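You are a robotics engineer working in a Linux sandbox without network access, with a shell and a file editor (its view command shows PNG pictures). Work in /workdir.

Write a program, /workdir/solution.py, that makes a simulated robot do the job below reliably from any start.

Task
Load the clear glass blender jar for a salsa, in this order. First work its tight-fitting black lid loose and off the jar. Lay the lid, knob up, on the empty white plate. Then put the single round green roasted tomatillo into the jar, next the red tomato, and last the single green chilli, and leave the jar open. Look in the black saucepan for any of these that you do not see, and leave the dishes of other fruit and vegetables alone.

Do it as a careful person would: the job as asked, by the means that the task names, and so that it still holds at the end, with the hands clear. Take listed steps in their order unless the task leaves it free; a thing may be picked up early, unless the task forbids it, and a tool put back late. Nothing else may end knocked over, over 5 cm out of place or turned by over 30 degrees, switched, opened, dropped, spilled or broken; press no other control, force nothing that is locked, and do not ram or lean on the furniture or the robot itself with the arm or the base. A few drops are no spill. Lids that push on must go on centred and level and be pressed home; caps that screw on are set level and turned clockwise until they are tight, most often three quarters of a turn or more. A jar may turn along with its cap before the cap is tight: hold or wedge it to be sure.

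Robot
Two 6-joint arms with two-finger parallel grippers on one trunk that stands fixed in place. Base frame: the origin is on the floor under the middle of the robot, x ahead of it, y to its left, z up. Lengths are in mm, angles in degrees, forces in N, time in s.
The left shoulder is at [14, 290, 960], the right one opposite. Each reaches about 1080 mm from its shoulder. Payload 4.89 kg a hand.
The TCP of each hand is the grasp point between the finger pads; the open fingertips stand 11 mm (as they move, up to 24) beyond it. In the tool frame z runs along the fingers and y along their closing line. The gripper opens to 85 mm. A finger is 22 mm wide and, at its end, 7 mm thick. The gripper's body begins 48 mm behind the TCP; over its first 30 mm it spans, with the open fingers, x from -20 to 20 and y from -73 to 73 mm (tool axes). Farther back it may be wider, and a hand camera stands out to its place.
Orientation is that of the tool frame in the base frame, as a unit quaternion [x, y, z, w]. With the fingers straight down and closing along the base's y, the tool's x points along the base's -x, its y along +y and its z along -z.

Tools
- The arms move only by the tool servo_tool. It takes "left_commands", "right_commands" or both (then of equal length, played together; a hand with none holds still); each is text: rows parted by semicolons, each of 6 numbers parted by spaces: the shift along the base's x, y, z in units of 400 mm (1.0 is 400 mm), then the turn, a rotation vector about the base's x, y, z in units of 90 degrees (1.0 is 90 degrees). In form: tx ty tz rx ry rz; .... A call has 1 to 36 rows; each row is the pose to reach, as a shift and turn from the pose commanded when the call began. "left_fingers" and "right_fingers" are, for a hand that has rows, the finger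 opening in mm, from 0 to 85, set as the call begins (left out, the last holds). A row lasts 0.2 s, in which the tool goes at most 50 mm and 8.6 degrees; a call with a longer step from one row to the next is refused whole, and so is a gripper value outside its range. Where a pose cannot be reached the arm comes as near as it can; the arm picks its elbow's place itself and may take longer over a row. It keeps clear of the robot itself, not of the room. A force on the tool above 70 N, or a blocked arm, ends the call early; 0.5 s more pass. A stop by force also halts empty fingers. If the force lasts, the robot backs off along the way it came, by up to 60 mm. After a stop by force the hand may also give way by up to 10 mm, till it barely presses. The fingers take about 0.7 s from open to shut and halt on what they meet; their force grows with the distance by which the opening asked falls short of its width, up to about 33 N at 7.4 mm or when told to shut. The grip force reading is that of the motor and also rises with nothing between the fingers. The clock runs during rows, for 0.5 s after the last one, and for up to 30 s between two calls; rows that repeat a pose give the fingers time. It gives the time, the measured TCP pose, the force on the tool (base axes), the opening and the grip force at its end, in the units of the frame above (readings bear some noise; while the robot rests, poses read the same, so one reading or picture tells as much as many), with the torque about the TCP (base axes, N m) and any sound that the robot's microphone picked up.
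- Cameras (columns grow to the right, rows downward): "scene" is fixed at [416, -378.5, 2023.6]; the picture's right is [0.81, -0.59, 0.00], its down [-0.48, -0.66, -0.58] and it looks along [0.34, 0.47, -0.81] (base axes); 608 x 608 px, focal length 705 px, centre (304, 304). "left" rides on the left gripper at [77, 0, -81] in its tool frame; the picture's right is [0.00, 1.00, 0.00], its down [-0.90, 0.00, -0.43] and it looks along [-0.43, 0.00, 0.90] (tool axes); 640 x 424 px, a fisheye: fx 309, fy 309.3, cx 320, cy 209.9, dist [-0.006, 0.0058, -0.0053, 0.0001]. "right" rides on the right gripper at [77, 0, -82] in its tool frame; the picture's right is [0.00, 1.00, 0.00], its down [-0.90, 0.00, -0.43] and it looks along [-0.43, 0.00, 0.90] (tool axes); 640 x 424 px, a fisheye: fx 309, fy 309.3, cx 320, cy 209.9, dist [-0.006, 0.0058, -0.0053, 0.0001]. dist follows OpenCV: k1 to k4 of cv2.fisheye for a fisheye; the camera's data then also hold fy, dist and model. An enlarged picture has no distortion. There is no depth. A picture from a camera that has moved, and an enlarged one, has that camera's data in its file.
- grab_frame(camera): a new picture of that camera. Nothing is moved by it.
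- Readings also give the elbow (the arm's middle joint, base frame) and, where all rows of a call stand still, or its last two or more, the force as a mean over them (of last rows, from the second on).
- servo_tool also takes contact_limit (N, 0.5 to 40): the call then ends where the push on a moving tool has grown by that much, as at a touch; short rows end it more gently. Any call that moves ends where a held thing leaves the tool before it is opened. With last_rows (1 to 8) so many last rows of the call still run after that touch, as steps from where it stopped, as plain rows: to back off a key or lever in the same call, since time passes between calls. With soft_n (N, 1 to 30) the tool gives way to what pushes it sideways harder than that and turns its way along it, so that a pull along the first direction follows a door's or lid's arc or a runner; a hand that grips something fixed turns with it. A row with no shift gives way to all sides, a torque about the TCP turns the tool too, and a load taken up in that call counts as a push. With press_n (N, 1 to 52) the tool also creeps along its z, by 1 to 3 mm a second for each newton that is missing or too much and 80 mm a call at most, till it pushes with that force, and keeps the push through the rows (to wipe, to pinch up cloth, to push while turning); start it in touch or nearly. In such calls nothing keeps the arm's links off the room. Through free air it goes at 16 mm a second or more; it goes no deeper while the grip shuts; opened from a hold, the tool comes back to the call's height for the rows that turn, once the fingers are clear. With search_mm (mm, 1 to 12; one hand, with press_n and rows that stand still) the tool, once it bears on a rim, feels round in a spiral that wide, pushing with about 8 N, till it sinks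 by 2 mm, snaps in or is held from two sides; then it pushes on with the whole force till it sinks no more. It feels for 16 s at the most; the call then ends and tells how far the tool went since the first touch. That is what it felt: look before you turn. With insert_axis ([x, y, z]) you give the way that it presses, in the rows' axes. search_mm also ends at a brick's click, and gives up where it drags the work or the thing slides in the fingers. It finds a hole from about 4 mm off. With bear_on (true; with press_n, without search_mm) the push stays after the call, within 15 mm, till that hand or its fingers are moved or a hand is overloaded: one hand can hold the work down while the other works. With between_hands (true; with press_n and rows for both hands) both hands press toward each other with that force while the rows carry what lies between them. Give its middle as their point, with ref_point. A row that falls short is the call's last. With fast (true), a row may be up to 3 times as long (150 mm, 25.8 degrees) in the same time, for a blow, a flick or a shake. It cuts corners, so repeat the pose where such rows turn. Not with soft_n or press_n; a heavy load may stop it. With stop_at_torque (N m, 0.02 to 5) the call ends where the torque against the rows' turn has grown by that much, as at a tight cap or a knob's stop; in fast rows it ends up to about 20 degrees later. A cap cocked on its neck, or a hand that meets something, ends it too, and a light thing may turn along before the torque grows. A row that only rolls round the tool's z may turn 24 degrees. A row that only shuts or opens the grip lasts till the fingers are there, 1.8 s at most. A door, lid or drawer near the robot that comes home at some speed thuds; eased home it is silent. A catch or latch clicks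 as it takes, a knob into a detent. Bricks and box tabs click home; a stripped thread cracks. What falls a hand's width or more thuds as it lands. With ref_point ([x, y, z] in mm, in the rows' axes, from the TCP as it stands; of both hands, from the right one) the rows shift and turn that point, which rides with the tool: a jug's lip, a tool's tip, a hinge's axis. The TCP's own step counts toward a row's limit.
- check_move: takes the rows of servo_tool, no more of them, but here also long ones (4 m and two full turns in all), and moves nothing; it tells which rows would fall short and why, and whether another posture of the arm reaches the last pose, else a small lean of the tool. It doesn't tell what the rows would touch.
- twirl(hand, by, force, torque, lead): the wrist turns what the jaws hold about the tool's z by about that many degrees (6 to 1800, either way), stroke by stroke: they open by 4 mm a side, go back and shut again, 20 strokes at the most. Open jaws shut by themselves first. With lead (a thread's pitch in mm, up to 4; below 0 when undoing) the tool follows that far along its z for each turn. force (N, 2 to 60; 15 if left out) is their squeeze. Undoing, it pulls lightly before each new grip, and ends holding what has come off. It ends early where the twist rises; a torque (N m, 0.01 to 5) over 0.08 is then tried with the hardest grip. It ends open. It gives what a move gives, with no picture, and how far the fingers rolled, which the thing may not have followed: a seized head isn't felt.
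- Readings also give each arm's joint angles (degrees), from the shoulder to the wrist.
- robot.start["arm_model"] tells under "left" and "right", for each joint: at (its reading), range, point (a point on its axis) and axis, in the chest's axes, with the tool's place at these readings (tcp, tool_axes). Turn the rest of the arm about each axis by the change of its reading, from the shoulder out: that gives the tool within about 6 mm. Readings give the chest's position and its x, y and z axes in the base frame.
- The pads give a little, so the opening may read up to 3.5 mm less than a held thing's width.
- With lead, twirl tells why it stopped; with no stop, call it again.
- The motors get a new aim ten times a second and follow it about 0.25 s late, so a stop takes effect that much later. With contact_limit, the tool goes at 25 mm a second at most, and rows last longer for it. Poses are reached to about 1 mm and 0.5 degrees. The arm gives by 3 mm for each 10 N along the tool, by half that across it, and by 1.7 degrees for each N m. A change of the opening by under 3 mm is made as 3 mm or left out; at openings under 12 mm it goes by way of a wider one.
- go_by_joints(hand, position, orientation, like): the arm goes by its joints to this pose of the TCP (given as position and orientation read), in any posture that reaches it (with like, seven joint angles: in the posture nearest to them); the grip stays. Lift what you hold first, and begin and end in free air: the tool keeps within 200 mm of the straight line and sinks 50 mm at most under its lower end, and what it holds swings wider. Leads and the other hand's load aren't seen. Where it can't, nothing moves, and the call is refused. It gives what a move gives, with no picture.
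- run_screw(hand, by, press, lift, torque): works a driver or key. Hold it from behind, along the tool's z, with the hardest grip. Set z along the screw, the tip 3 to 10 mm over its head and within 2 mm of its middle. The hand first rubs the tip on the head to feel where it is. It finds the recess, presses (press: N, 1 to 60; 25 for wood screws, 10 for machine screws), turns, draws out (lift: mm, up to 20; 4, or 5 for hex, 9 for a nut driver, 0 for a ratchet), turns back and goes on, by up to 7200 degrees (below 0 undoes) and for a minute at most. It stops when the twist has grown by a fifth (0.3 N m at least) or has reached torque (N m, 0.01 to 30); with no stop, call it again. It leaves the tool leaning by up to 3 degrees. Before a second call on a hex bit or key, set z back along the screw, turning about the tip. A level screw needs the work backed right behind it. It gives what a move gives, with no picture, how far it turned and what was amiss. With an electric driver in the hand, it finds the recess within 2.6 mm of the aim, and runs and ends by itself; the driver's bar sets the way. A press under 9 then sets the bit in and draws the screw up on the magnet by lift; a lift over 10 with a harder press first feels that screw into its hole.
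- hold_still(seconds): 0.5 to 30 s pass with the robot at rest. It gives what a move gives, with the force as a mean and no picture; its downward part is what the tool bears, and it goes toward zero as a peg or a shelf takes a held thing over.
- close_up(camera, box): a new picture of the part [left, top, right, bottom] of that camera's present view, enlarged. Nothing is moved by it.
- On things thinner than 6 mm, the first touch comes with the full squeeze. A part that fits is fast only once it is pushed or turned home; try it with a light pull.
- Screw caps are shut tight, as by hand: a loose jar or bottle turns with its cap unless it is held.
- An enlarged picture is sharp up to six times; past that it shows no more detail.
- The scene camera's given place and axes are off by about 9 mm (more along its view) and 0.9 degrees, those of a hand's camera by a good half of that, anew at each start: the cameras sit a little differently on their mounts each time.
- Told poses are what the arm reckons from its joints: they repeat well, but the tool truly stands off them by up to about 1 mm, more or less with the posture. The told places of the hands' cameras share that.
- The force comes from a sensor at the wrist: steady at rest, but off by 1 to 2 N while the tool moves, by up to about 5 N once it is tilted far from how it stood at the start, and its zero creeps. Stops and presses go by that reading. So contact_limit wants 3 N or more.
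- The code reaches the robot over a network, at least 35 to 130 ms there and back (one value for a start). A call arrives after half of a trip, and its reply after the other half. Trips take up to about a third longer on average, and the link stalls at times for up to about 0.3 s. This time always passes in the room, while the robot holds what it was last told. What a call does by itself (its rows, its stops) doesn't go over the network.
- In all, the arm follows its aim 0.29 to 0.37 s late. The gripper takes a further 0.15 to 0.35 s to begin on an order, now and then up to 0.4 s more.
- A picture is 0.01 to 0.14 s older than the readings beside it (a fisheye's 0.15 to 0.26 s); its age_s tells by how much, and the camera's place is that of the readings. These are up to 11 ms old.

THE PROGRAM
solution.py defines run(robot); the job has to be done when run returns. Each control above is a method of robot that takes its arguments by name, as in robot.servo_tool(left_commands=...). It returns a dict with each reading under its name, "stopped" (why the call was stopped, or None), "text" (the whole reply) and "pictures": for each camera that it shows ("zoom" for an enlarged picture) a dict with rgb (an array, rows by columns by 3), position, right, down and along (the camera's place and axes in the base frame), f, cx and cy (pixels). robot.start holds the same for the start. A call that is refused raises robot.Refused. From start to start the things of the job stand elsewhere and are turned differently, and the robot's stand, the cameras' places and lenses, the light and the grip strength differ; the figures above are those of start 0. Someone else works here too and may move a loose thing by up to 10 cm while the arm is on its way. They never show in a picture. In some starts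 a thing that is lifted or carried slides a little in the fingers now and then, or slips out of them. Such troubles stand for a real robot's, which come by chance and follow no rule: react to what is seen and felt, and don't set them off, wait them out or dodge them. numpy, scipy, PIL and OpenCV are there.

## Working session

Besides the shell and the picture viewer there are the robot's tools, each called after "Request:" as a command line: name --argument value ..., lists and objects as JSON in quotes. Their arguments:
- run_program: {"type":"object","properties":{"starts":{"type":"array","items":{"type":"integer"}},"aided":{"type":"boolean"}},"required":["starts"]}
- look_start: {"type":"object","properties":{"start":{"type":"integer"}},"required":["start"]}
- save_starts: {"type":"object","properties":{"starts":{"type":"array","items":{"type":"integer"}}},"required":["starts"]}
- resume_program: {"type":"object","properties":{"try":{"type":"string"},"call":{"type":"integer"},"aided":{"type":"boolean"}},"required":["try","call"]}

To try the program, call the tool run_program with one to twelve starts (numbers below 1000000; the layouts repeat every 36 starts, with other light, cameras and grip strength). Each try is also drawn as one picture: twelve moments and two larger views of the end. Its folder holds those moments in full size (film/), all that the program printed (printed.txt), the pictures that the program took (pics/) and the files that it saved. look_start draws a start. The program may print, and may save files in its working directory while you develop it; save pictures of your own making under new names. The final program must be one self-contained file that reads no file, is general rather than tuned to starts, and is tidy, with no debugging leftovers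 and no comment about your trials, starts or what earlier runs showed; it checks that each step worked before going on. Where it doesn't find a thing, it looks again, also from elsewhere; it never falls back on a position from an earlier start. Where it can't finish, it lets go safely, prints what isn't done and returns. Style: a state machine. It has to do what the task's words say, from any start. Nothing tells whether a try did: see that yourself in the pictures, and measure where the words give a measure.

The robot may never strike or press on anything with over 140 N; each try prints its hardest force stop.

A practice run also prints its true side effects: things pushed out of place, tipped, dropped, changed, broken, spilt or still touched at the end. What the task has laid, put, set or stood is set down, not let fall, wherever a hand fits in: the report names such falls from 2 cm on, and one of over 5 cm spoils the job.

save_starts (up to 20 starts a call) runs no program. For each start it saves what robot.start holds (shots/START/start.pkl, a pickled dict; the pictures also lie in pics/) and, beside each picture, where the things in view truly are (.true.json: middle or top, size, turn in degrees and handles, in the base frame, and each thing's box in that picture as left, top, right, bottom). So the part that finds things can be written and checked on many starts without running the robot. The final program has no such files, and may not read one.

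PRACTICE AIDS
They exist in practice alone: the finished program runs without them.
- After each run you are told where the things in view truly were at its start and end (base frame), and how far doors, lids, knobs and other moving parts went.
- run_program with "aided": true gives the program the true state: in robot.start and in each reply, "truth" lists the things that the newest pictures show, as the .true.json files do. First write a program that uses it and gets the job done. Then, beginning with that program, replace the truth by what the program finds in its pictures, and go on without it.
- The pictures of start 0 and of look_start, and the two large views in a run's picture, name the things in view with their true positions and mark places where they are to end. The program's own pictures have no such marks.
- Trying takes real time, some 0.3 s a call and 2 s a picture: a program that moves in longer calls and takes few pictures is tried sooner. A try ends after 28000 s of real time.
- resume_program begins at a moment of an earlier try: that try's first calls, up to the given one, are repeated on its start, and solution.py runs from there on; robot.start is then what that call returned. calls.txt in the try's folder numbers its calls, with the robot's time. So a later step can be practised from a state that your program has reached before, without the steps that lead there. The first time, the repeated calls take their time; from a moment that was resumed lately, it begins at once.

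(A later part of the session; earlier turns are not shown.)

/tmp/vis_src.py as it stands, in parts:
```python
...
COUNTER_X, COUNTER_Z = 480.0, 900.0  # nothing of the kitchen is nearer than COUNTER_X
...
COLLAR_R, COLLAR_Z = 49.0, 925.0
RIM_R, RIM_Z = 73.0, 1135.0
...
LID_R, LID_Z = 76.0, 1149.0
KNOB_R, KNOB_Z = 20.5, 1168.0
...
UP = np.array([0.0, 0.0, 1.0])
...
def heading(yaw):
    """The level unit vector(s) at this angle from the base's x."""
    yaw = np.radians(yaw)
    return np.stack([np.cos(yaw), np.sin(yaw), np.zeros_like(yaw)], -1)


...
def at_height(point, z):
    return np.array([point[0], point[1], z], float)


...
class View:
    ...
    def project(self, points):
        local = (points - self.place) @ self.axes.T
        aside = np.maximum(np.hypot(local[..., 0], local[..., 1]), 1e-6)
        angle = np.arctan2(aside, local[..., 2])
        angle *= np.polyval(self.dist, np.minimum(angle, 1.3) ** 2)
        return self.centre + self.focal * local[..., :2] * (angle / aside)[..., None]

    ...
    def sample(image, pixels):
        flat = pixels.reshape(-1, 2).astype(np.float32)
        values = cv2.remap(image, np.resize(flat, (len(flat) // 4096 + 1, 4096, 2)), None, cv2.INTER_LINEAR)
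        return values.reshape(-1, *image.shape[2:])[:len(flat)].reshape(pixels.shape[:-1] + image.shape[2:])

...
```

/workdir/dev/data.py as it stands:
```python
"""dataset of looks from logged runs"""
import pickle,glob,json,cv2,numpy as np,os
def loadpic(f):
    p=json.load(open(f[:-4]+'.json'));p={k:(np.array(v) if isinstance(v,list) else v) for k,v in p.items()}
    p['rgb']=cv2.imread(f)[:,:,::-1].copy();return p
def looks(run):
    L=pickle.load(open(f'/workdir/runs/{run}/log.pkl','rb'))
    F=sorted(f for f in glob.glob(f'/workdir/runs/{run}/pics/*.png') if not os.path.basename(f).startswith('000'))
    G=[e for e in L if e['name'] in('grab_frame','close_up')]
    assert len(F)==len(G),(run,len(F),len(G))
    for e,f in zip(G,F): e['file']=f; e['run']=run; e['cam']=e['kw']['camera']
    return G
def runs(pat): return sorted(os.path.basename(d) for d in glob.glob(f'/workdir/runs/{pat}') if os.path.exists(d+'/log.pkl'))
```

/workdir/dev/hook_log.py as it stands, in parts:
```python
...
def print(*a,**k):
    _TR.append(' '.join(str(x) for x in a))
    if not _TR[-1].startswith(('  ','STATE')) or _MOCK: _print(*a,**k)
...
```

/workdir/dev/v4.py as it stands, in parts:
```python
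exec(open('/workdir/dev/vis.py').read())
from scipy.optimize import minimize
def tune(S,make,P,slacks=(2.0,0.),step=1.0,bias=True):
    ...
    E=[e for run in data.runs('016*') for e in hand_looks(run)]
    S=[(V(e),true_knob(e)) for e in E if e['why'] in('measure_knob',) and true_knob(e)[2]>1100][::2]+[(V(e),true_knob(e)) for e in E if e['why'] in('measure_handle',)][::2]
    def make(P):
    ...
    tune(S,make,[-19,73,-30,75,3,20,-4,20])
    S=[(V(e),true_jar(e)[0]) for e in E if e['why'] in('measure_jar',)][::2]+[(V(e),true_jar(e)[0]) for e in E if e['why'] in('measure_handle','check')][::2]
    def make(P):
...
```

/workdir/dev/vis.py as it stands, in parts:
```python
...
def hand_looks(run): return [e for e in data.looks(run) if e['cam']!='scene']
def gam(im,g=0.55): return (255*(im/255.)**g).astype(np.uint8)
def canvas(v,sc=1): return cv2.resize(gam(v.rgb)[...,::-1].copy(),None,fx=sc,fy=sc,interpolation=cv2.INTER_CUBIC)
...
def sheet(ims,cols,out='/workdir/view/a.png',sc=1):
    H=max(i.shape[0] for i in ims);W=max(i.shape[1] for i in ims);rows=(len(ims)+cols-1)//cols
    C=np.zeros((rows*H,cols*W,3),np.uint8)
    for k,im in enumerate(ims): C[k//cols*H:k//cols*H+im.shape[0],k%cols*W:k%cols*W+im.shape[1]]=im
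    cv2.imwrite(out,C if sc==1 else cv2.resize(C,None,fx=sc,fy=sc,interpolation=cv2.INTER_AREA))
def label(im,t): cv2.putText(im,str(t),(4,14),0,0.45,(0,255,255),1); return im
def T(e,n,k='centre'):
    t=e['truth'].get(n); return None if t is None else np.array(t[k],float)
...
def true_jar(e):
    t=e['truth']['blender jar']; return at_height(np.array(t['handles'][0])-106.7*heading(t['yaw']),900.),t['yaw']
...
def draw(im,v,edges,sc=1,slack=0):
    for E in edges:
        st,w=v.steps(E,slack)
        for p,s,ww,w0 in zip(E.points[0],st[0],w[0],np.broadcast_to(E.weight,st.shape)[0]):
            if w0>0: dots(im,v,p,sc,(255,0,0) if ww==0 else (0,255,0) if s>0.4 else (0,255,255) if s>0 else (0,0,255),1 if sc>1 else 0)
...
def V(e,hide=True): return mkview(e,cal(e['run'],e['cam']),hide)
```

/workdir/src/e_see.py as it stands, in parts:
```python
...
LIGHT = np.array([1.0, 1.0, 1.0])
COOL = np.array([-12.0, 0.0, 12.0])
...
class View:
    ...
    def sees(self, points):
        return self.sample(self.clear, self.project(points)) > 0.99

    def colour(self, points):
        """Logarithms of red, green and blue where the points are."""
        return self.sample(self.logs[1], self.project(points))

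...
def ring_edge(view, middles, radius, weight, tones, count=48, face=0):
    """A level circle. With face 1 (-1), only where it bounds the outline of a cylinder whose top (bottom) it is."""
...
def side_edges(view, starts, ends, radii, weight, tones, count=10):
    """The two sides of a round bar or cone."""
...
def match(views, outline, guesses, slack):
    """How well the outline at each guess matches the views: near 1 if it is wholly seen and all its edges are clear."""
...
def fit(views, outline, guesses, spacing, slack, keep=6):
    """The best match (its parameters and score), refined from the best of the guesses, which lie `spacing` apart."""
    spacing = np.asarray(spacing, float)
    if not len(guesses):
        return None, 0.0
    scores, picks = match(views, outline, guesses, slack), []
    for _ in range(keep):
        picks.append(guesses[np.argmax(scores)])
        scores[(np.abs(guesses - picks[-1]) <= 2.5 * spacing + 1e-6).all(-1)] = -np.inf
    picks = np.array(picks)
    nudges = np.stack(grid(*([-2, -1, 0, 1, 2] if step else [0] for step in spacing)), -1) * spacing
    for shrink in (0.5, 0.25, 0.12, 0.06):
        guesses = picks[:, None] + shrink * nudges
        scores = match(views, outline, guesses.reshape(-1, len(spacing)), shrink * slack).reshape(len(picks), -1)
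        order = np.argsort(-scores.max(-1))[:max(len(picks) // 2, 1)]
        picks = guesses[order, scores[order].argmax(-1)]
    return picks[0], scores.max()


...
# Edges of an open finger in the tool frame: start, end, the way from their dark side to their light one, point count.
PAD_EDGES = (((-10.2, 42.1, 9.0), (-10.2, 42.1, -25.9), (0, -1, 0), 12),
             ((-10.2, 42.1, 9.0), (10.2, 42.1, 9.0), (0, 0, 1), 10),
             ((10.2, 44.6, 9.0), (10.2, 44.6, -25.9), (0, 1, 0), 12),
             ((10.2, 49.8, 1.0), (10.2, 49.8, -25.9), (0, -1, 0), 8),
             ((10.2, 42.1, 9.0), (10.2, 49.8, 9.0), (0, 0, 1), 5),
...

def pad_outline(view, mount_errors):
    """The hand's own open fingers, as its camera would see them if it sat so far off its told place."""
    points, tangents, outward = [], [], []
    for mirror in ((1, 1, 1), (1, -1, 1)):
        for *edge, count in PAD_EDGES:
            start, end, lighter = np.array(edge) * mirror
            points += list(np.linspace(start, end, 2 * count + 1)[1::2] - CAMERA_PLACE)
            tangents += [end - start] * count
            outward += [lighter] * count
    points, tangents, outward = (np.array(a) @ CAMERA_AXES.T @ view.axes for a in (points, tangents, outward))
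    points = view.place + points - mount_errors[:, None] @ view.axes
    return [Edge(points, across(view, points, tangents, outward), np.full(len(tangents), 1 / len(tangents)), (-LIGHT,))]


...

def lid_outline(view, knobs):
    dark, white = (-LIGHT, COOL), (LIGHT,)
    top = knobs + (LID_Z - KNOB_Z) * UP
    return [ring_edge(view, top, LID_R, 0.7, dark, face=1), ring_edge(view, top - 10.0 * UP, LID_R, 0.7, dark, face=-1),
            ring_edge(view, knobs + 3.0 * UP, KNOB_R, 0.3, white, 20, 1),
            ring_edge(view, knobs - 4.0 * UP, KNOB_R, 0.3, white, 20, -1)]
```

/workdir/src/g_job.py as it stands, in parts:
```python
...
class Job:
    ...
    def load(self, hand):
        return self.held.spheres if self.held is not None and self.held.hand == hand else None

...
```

```bash
cd /workdir && python - <<'E'
s=open('src/e_see.py').read()
a=s.index('PAD_EDGES = '); b=s.index('def pad_outline')
s=s[:a]+s[a:b].replace('9.0)','8.0)').replace('-25.9','-26.9').replace('49.8, 1.0','49.8, 0.0')+s[b:]
a=s.index('def lid_outline')
s=s[:a]+'''def lid_outline(view, knobs):
    dark, white = (-LIGHT, COOL), (LIGHT,)
    return [ring_edge(view, knobs - 19.3 * UP, LID_R - 3.0, 0.7, dark, face=1),
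            ring_edge(view, knobs - 29.5 * UP, LID_R - 0.7, 0.7, dark, face=-1),
            ring_edge(view, knobs + 4.0 * UP, KNOB_R - 0.4, 0.3, white, 20, 1),
            ring_edge(view, knobs - 4.0 * UP, KNOB_R - 0.4, 0.3, white, 20, -1)]


def jar_outline(view, feet):
    rim = feet + (RIM_Z - COUNTER_Z - 2.0) * UP
    return [ring_edge(view, rim, RIM_R, 0.5, (COOL,), 64), ring_edge(view, rim, RIM_R - 7.5, 0.2, (-COOL,), 64),
            side_edges(view, feet + 30.0 * UP, feet + 225.0 * UP, (53.0, 71.5), 0.4, (COOL,), 16),
            ring_edge(view, feet, COLLAR_R, 0.3, (-LIGHT,), 32, -1)]


'''
open('src/e_see.py','w').write(s)
E
rm /tmp/cal.pkl; cat > dev/v5.py <<'E'
exec(open('/workdir/dev/vis.py').read())
E=[e for run in data.runs('016*') for e in hand_looks(run)]
S=[e for e in E if e['why'] in('measure_jar',)][1::5][:6]+[e for e in E if e['why'] in('measure_handle','check')][::7][:3]
ims=[]
for e in S:
    v=V(e); c=v.logs[0]@COOL; v.rgb=np.repeat(np.clip((c+3.5)/6,0,1)[...,None]**(1/.55)*255,3,-1)
    im=canvas(v,2); draw(im,v,jar_outline(v,true_jar(e)[0][None]),2); ims.append(label(im[:700,200:1080].copy(),e['file'][-24:]))
sheet(ims,3,sc=0.75)
E
python dev/v5.py
```

```text
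(no output)
```

View /workdir/view/a.png

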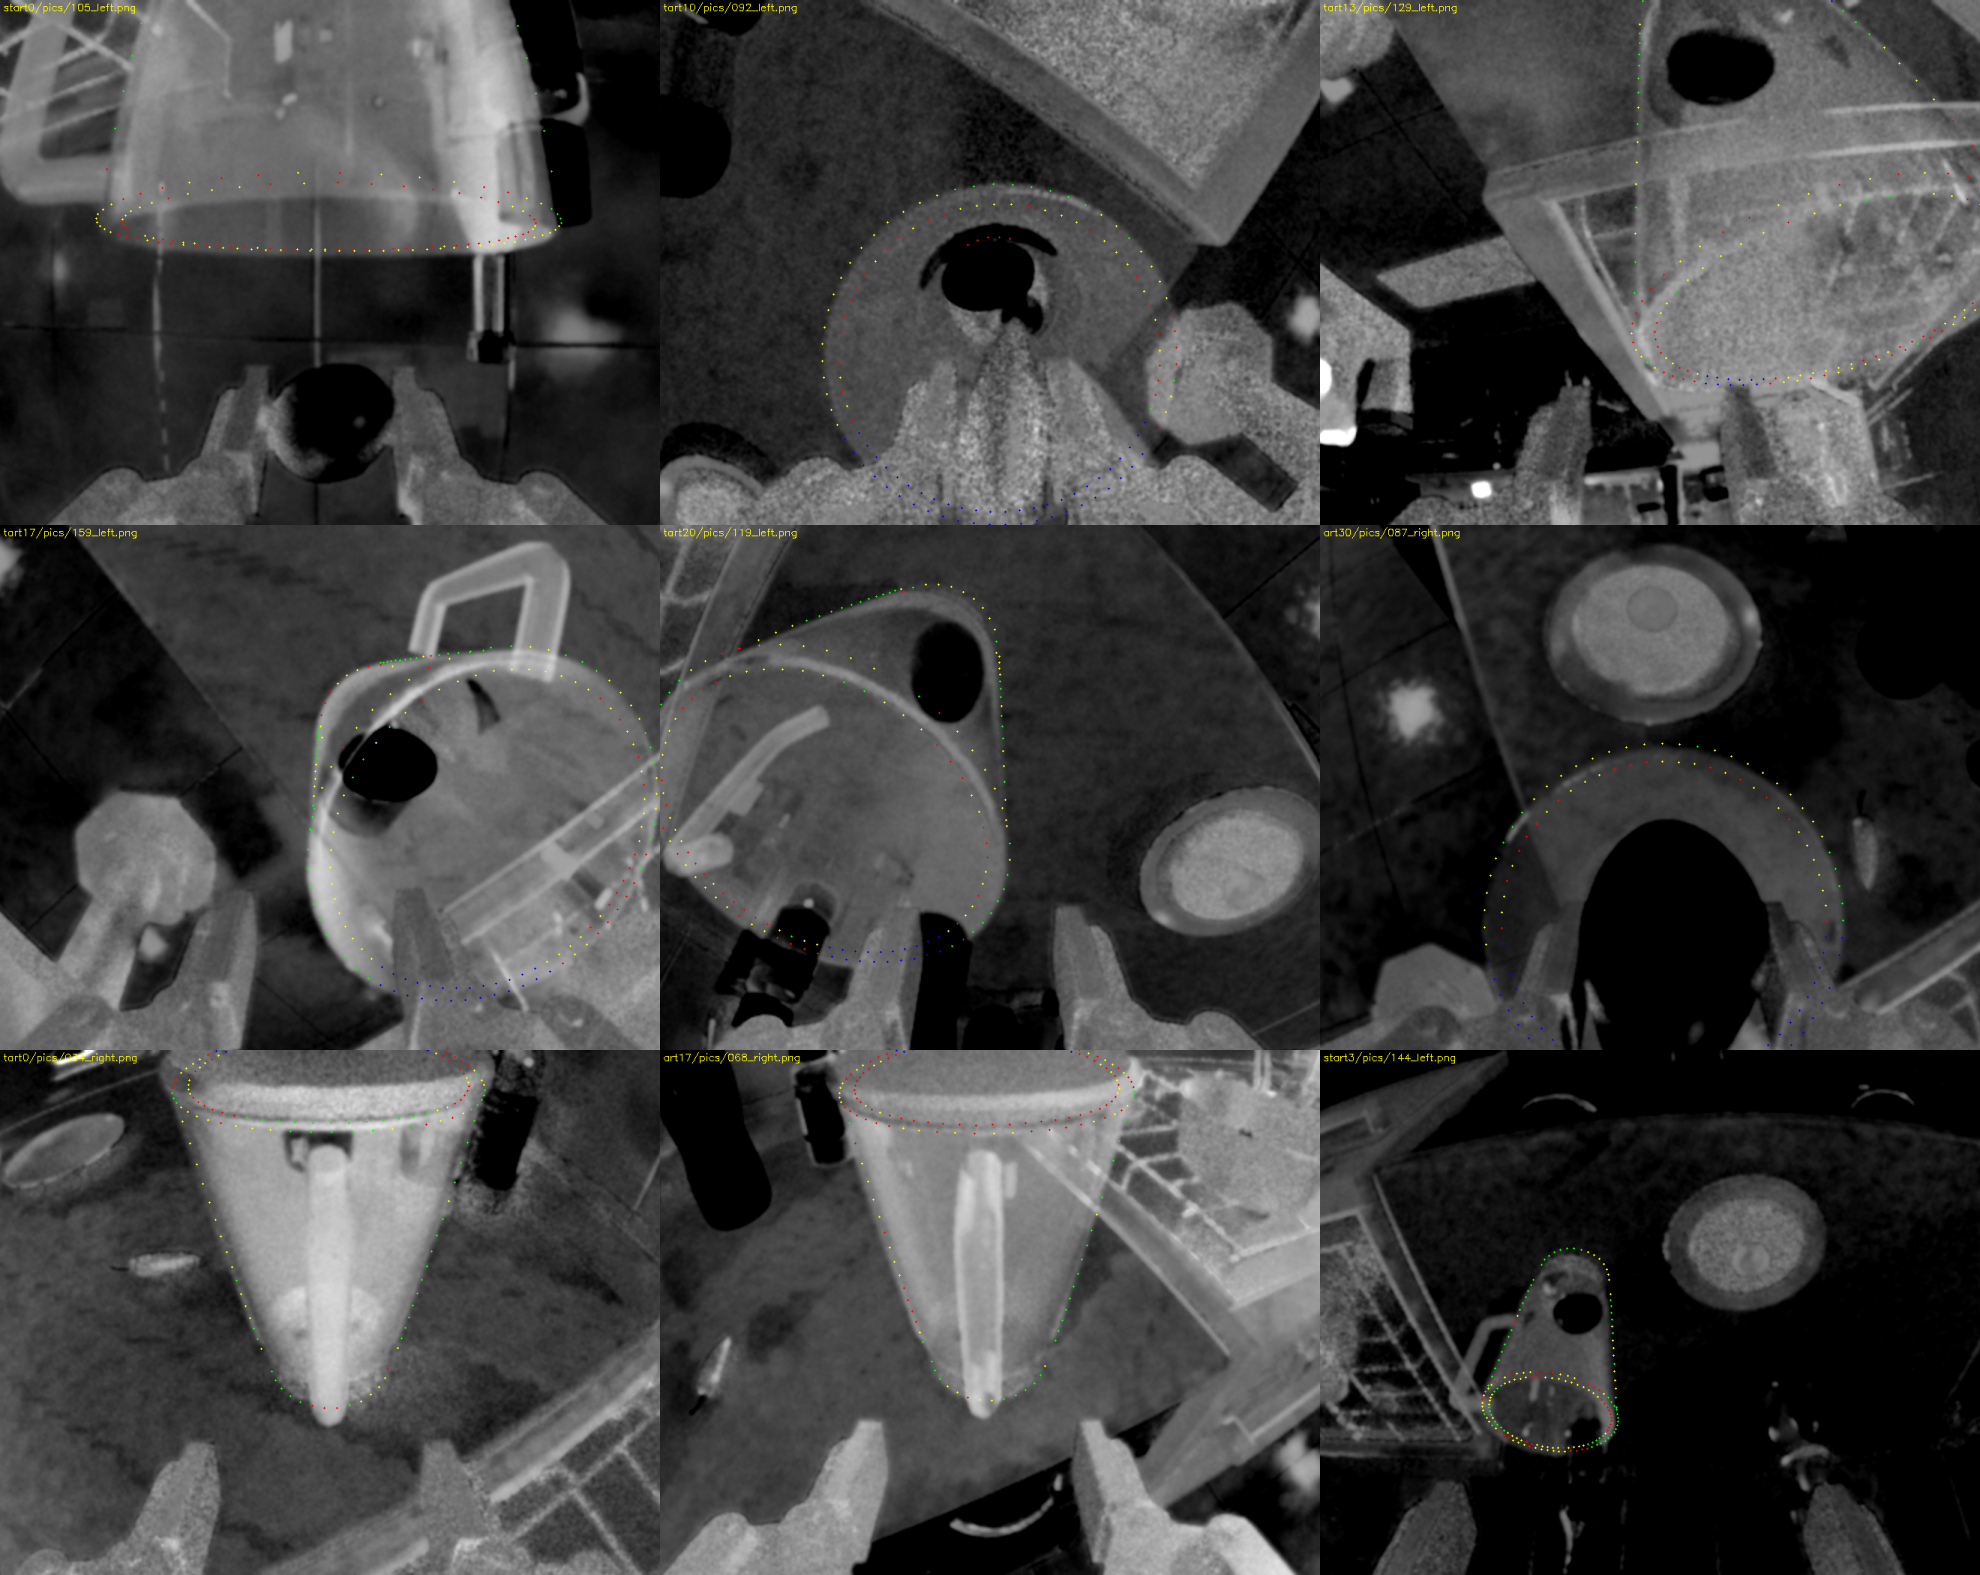

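```bash
cd /workdir && python - <<'E'
s=open('src/e_see.py').read()
s=s.replace('''        scores = match(views, outline, guesses.reshape(-1, len(spacing)), shrink * slack).reshape(len(picks), -1)''','''        scores = match(views, outline, guesses.reshape(-1, len(spacing)), max(shrink, 0.25) * slack)
        scores = scores.reshape(len(picks), -1)''')
open('src/e_see.py','w').write(s)
E
cat > dev/v6.py <<'E'
__name__='x'
exec(open('/workdir/dev/v4.py').read())
E=[e for run in data.runs('016*') for e in hand_looks(run)]
E2=[e for run in data.runs('017*') for e in hand_looks(run)]
which=sys.argv[1]
if which=='a':
    S=[(V(e),true_jar(e)[0]) for e in E if e['why'] in('measure_jar',)][::2]+[(V(e),true_jar(e)[0]) for e in E if e['why'] in('check',)][::3]
    def make(P):
        def o(view,j):
            return [ring_edge(view,j+P[0]*UP,P[1],0.5,(COOL,),64,1),ring_edge(view,j+P[0]*UP,P[2],0.3,(-COOL,),64,-1),
                    *[side_edges(view,j+30*UP,j+225*UP,(P[3],P[4]),0.4,(COOL,),16)],
                    ring_edge(view,j+P[5]*UP,P[6],0.3,(-LIGHT,COOL),32,-1)]
        return o
    tune(S,make,[236,73,67,53,72,1,49],(1.5,),bias=False)
    S=[(V(e),np.r_[true_jar(e)[0],true_jar(e)[1]]) for e in [e for e in E if e['why'] in('measure_handle','check','measure_jar')][::3]+E2[::4]]
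    def make(P):
        def o(view,g):
            c=[g[:,:3]+r*heading(g[:,3])+z*UP for r,z in((76,P[0]),(P[1],P[2]),(P[3],P[4]),(62,P[5]))]
            return [side_edges(view,a,b,(P[6],P[6]),w,(COOL,LIGHT*2),n) for a,b,w,n in zip(c,c[1:],(0.2,0.6,0.2),(4,12,4))]
        return o
    tune(S,make,[211,107,211,105,81,70,9],(2.5,1.5),bias=False,step=2)
else:
    S=[(V(e),at_height(T(e,'enamel plate'),900)) for e in E2[::2]+[e for e in E if e['why']=='measure' and e['cam']=='left']]
    make=lambda P: lambda view,g:[ring_edge(view,g+P[0]*UP,P[1],1,(COOL,),48)]
    tune(S,make,[22,102],(4,2),bias=False,step=2)
    def offs(e): return np.round((np.array(pickle.load(open(f"/workdir/runs/{e['run']}/log.pkl",'rb'))[0]['truth']['plum tomato']['centre'])-[851,-205,972])/50)*50
    S=[(V(e),offs(e)) for e in E2[1::6]+[e for e in E if e['why']=='measure_item' and e['cam']=='right']]
    make=lambda P: lambda view,g:[ring_edge(view,g+P[:3],P[3],1,(COOL,2*LIGHT,-2*LIGHT),64)]
    tune(S,make,[843,-247,1035,107],(3,1.5),bias=False,step=2)
E
(python dev/v6.py a > /tmp/a.txt 2>&1 &  python dev/v6.py b > /tmp/b.txt 2>&1; wait); cat /tmp/a.txt /tmp/b.txt
cat > dev/v7.py <<'E'
exec(open('/workdir/dev/vis.py').read())
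E=[e for run in data.runs('01[67]*') for e in hand_looks(run) if e['why'] in('survey','_collect','measure_item') and e['held'] is None and not e['loaded']]
C={}
for e in E[::2]:
    v=V(e)
    pts={n:T(e,n) for n in('roasted tomatillo','plum tomato','jalapeno chilli')}
    pts['counter']=at_height(T(e,'enamel plate')+[0,-130,0],900)
    for n,p in pts.items():
        if p is None or not v.sees(p[None])[0]: continue
        if n in('roasted tomatillo','plum tomato') and e['cam']=='left': continue
        c=v.colour(p[None]+[[0,0,0],[4,0,0],[0,4,0],[-4,0,0],[0,-4,0]]); c=np.median(c,0)
        C.setdefault(n,[]).append([c.mean(),c[0]-c[1],c[1]-c[2]])
for n,c in C.items(): print(n,len(c)); print(np.percentile(c,[0,10,50,90,100],axis=0).T.round(2))
E
python dev/v7.py
```

```text
1.5 [236.1  72.5  68.6  53.2  71.9   2.7  47.9  -0.   -0.   -0.3] -0.424
2.5 [216.9 110.8 212.1 102.4  91.7  76.4   8.   -0.3   0.3  -9.6] -0.515
1.5 [216.9 110.7 211.6 101.8  86.6  78.9   8.1   2.4   1.   -9. ] -0.479
4 [ 18.8 106.8  -0.4   0.5  -2.3] -0.489
2 [ 1.850e+01  1.061e+02  3.000e-01  1.000e-01 -7.000e-01] -0.406
3 [ 8.5090e+02 -2.4100e+02  1.0361e+03  1.0490e+02  8.0000e-01 -6.4000e+00
 -2.0000e+00] -0.656
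1.5 [ 850.4 -240.5 1035.4  106.2    1.3   -5.5   -2.4] -0.621
jalapeno chilli 33
[[ 3.49  3.61  3.97  4.23  4.46]
 [-0.42 -0.29 -0.21  0.02  0.09]
 [-0.01  0.02  0.34  0.42  0.5 ]]
counter 33
[[ 3.44  4.07  4.68  5.07  5.23]
 [-0.15 -0.03  0.07  0.11  0.14]
 [-0.04  0.02  0.14  0.18  0.22]]
roasted tomatillo 33
[[ 3.35  3.57  3.71  3.89  4.  ]
 [-0.12 -0.09 -0.03  0.    0.06]
 [ 0.18  0.21  0.33  0.4   0.43]]
plum tomato 33
[[3.66 3.74 3.96 4.17 4.37]
 [0.67 0.69 0.78 0.91 0.96]
 [0.11 0.12 0.17 0.21 0.22]]
```

```bash
cd /workdir && cat >> dev/vis.py <<'E'
def offs(run): return np.round((np.array(pickle.load(open(f"/workdir/runs/{run}/log.pkl",'rb'))[0]['truth']['plum tomato']['centre'])-[851,-205,972])/50)*50
def ortho(v,x0,x1,y0,y1,z,sc,off=np.zeros(3),step=50):
    X,Y=np.meshgrid(np.arange(x1,x0,-1/sc),np.arange(y1,y0,-1/sc),indexing='ij')
    im=gam(v.sample(v.rgb,v.project(np.stack([X,Y,X*0+z],-1)+off)).clip(0,255))[...,::-1].copy()
    for x in range(x0,x1,step):
        r=min(int((x1-x)*sc),im.shape[0]-1); im[r,::4]=(0,255,255); cv2.putText(im,str(x),(1,r-2),0,0.35,(0,255,255))
    for y in range(y0,y1,step):
        c=min(int((y1-y)*sc),im.shape[1]-1); im[::4,c]=(0,255,255); cv2.putText(im,str(y),(c+1,10),0,0.35,(0,255,255))
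    return im
E
python - <<'E'
exec(open('/workdir/dev/vis.py').read())
ims=[]
for run in ('017_start111','017_start135'):
    G=hand_looks(run)
    for k,z in ((1,900),(2,900)): ims.append(ortho(V(G[k]),550,1300,-450,750,z,0.8,offs(run)))
sheet(ims,2)
E
```

```text
(no output)
```

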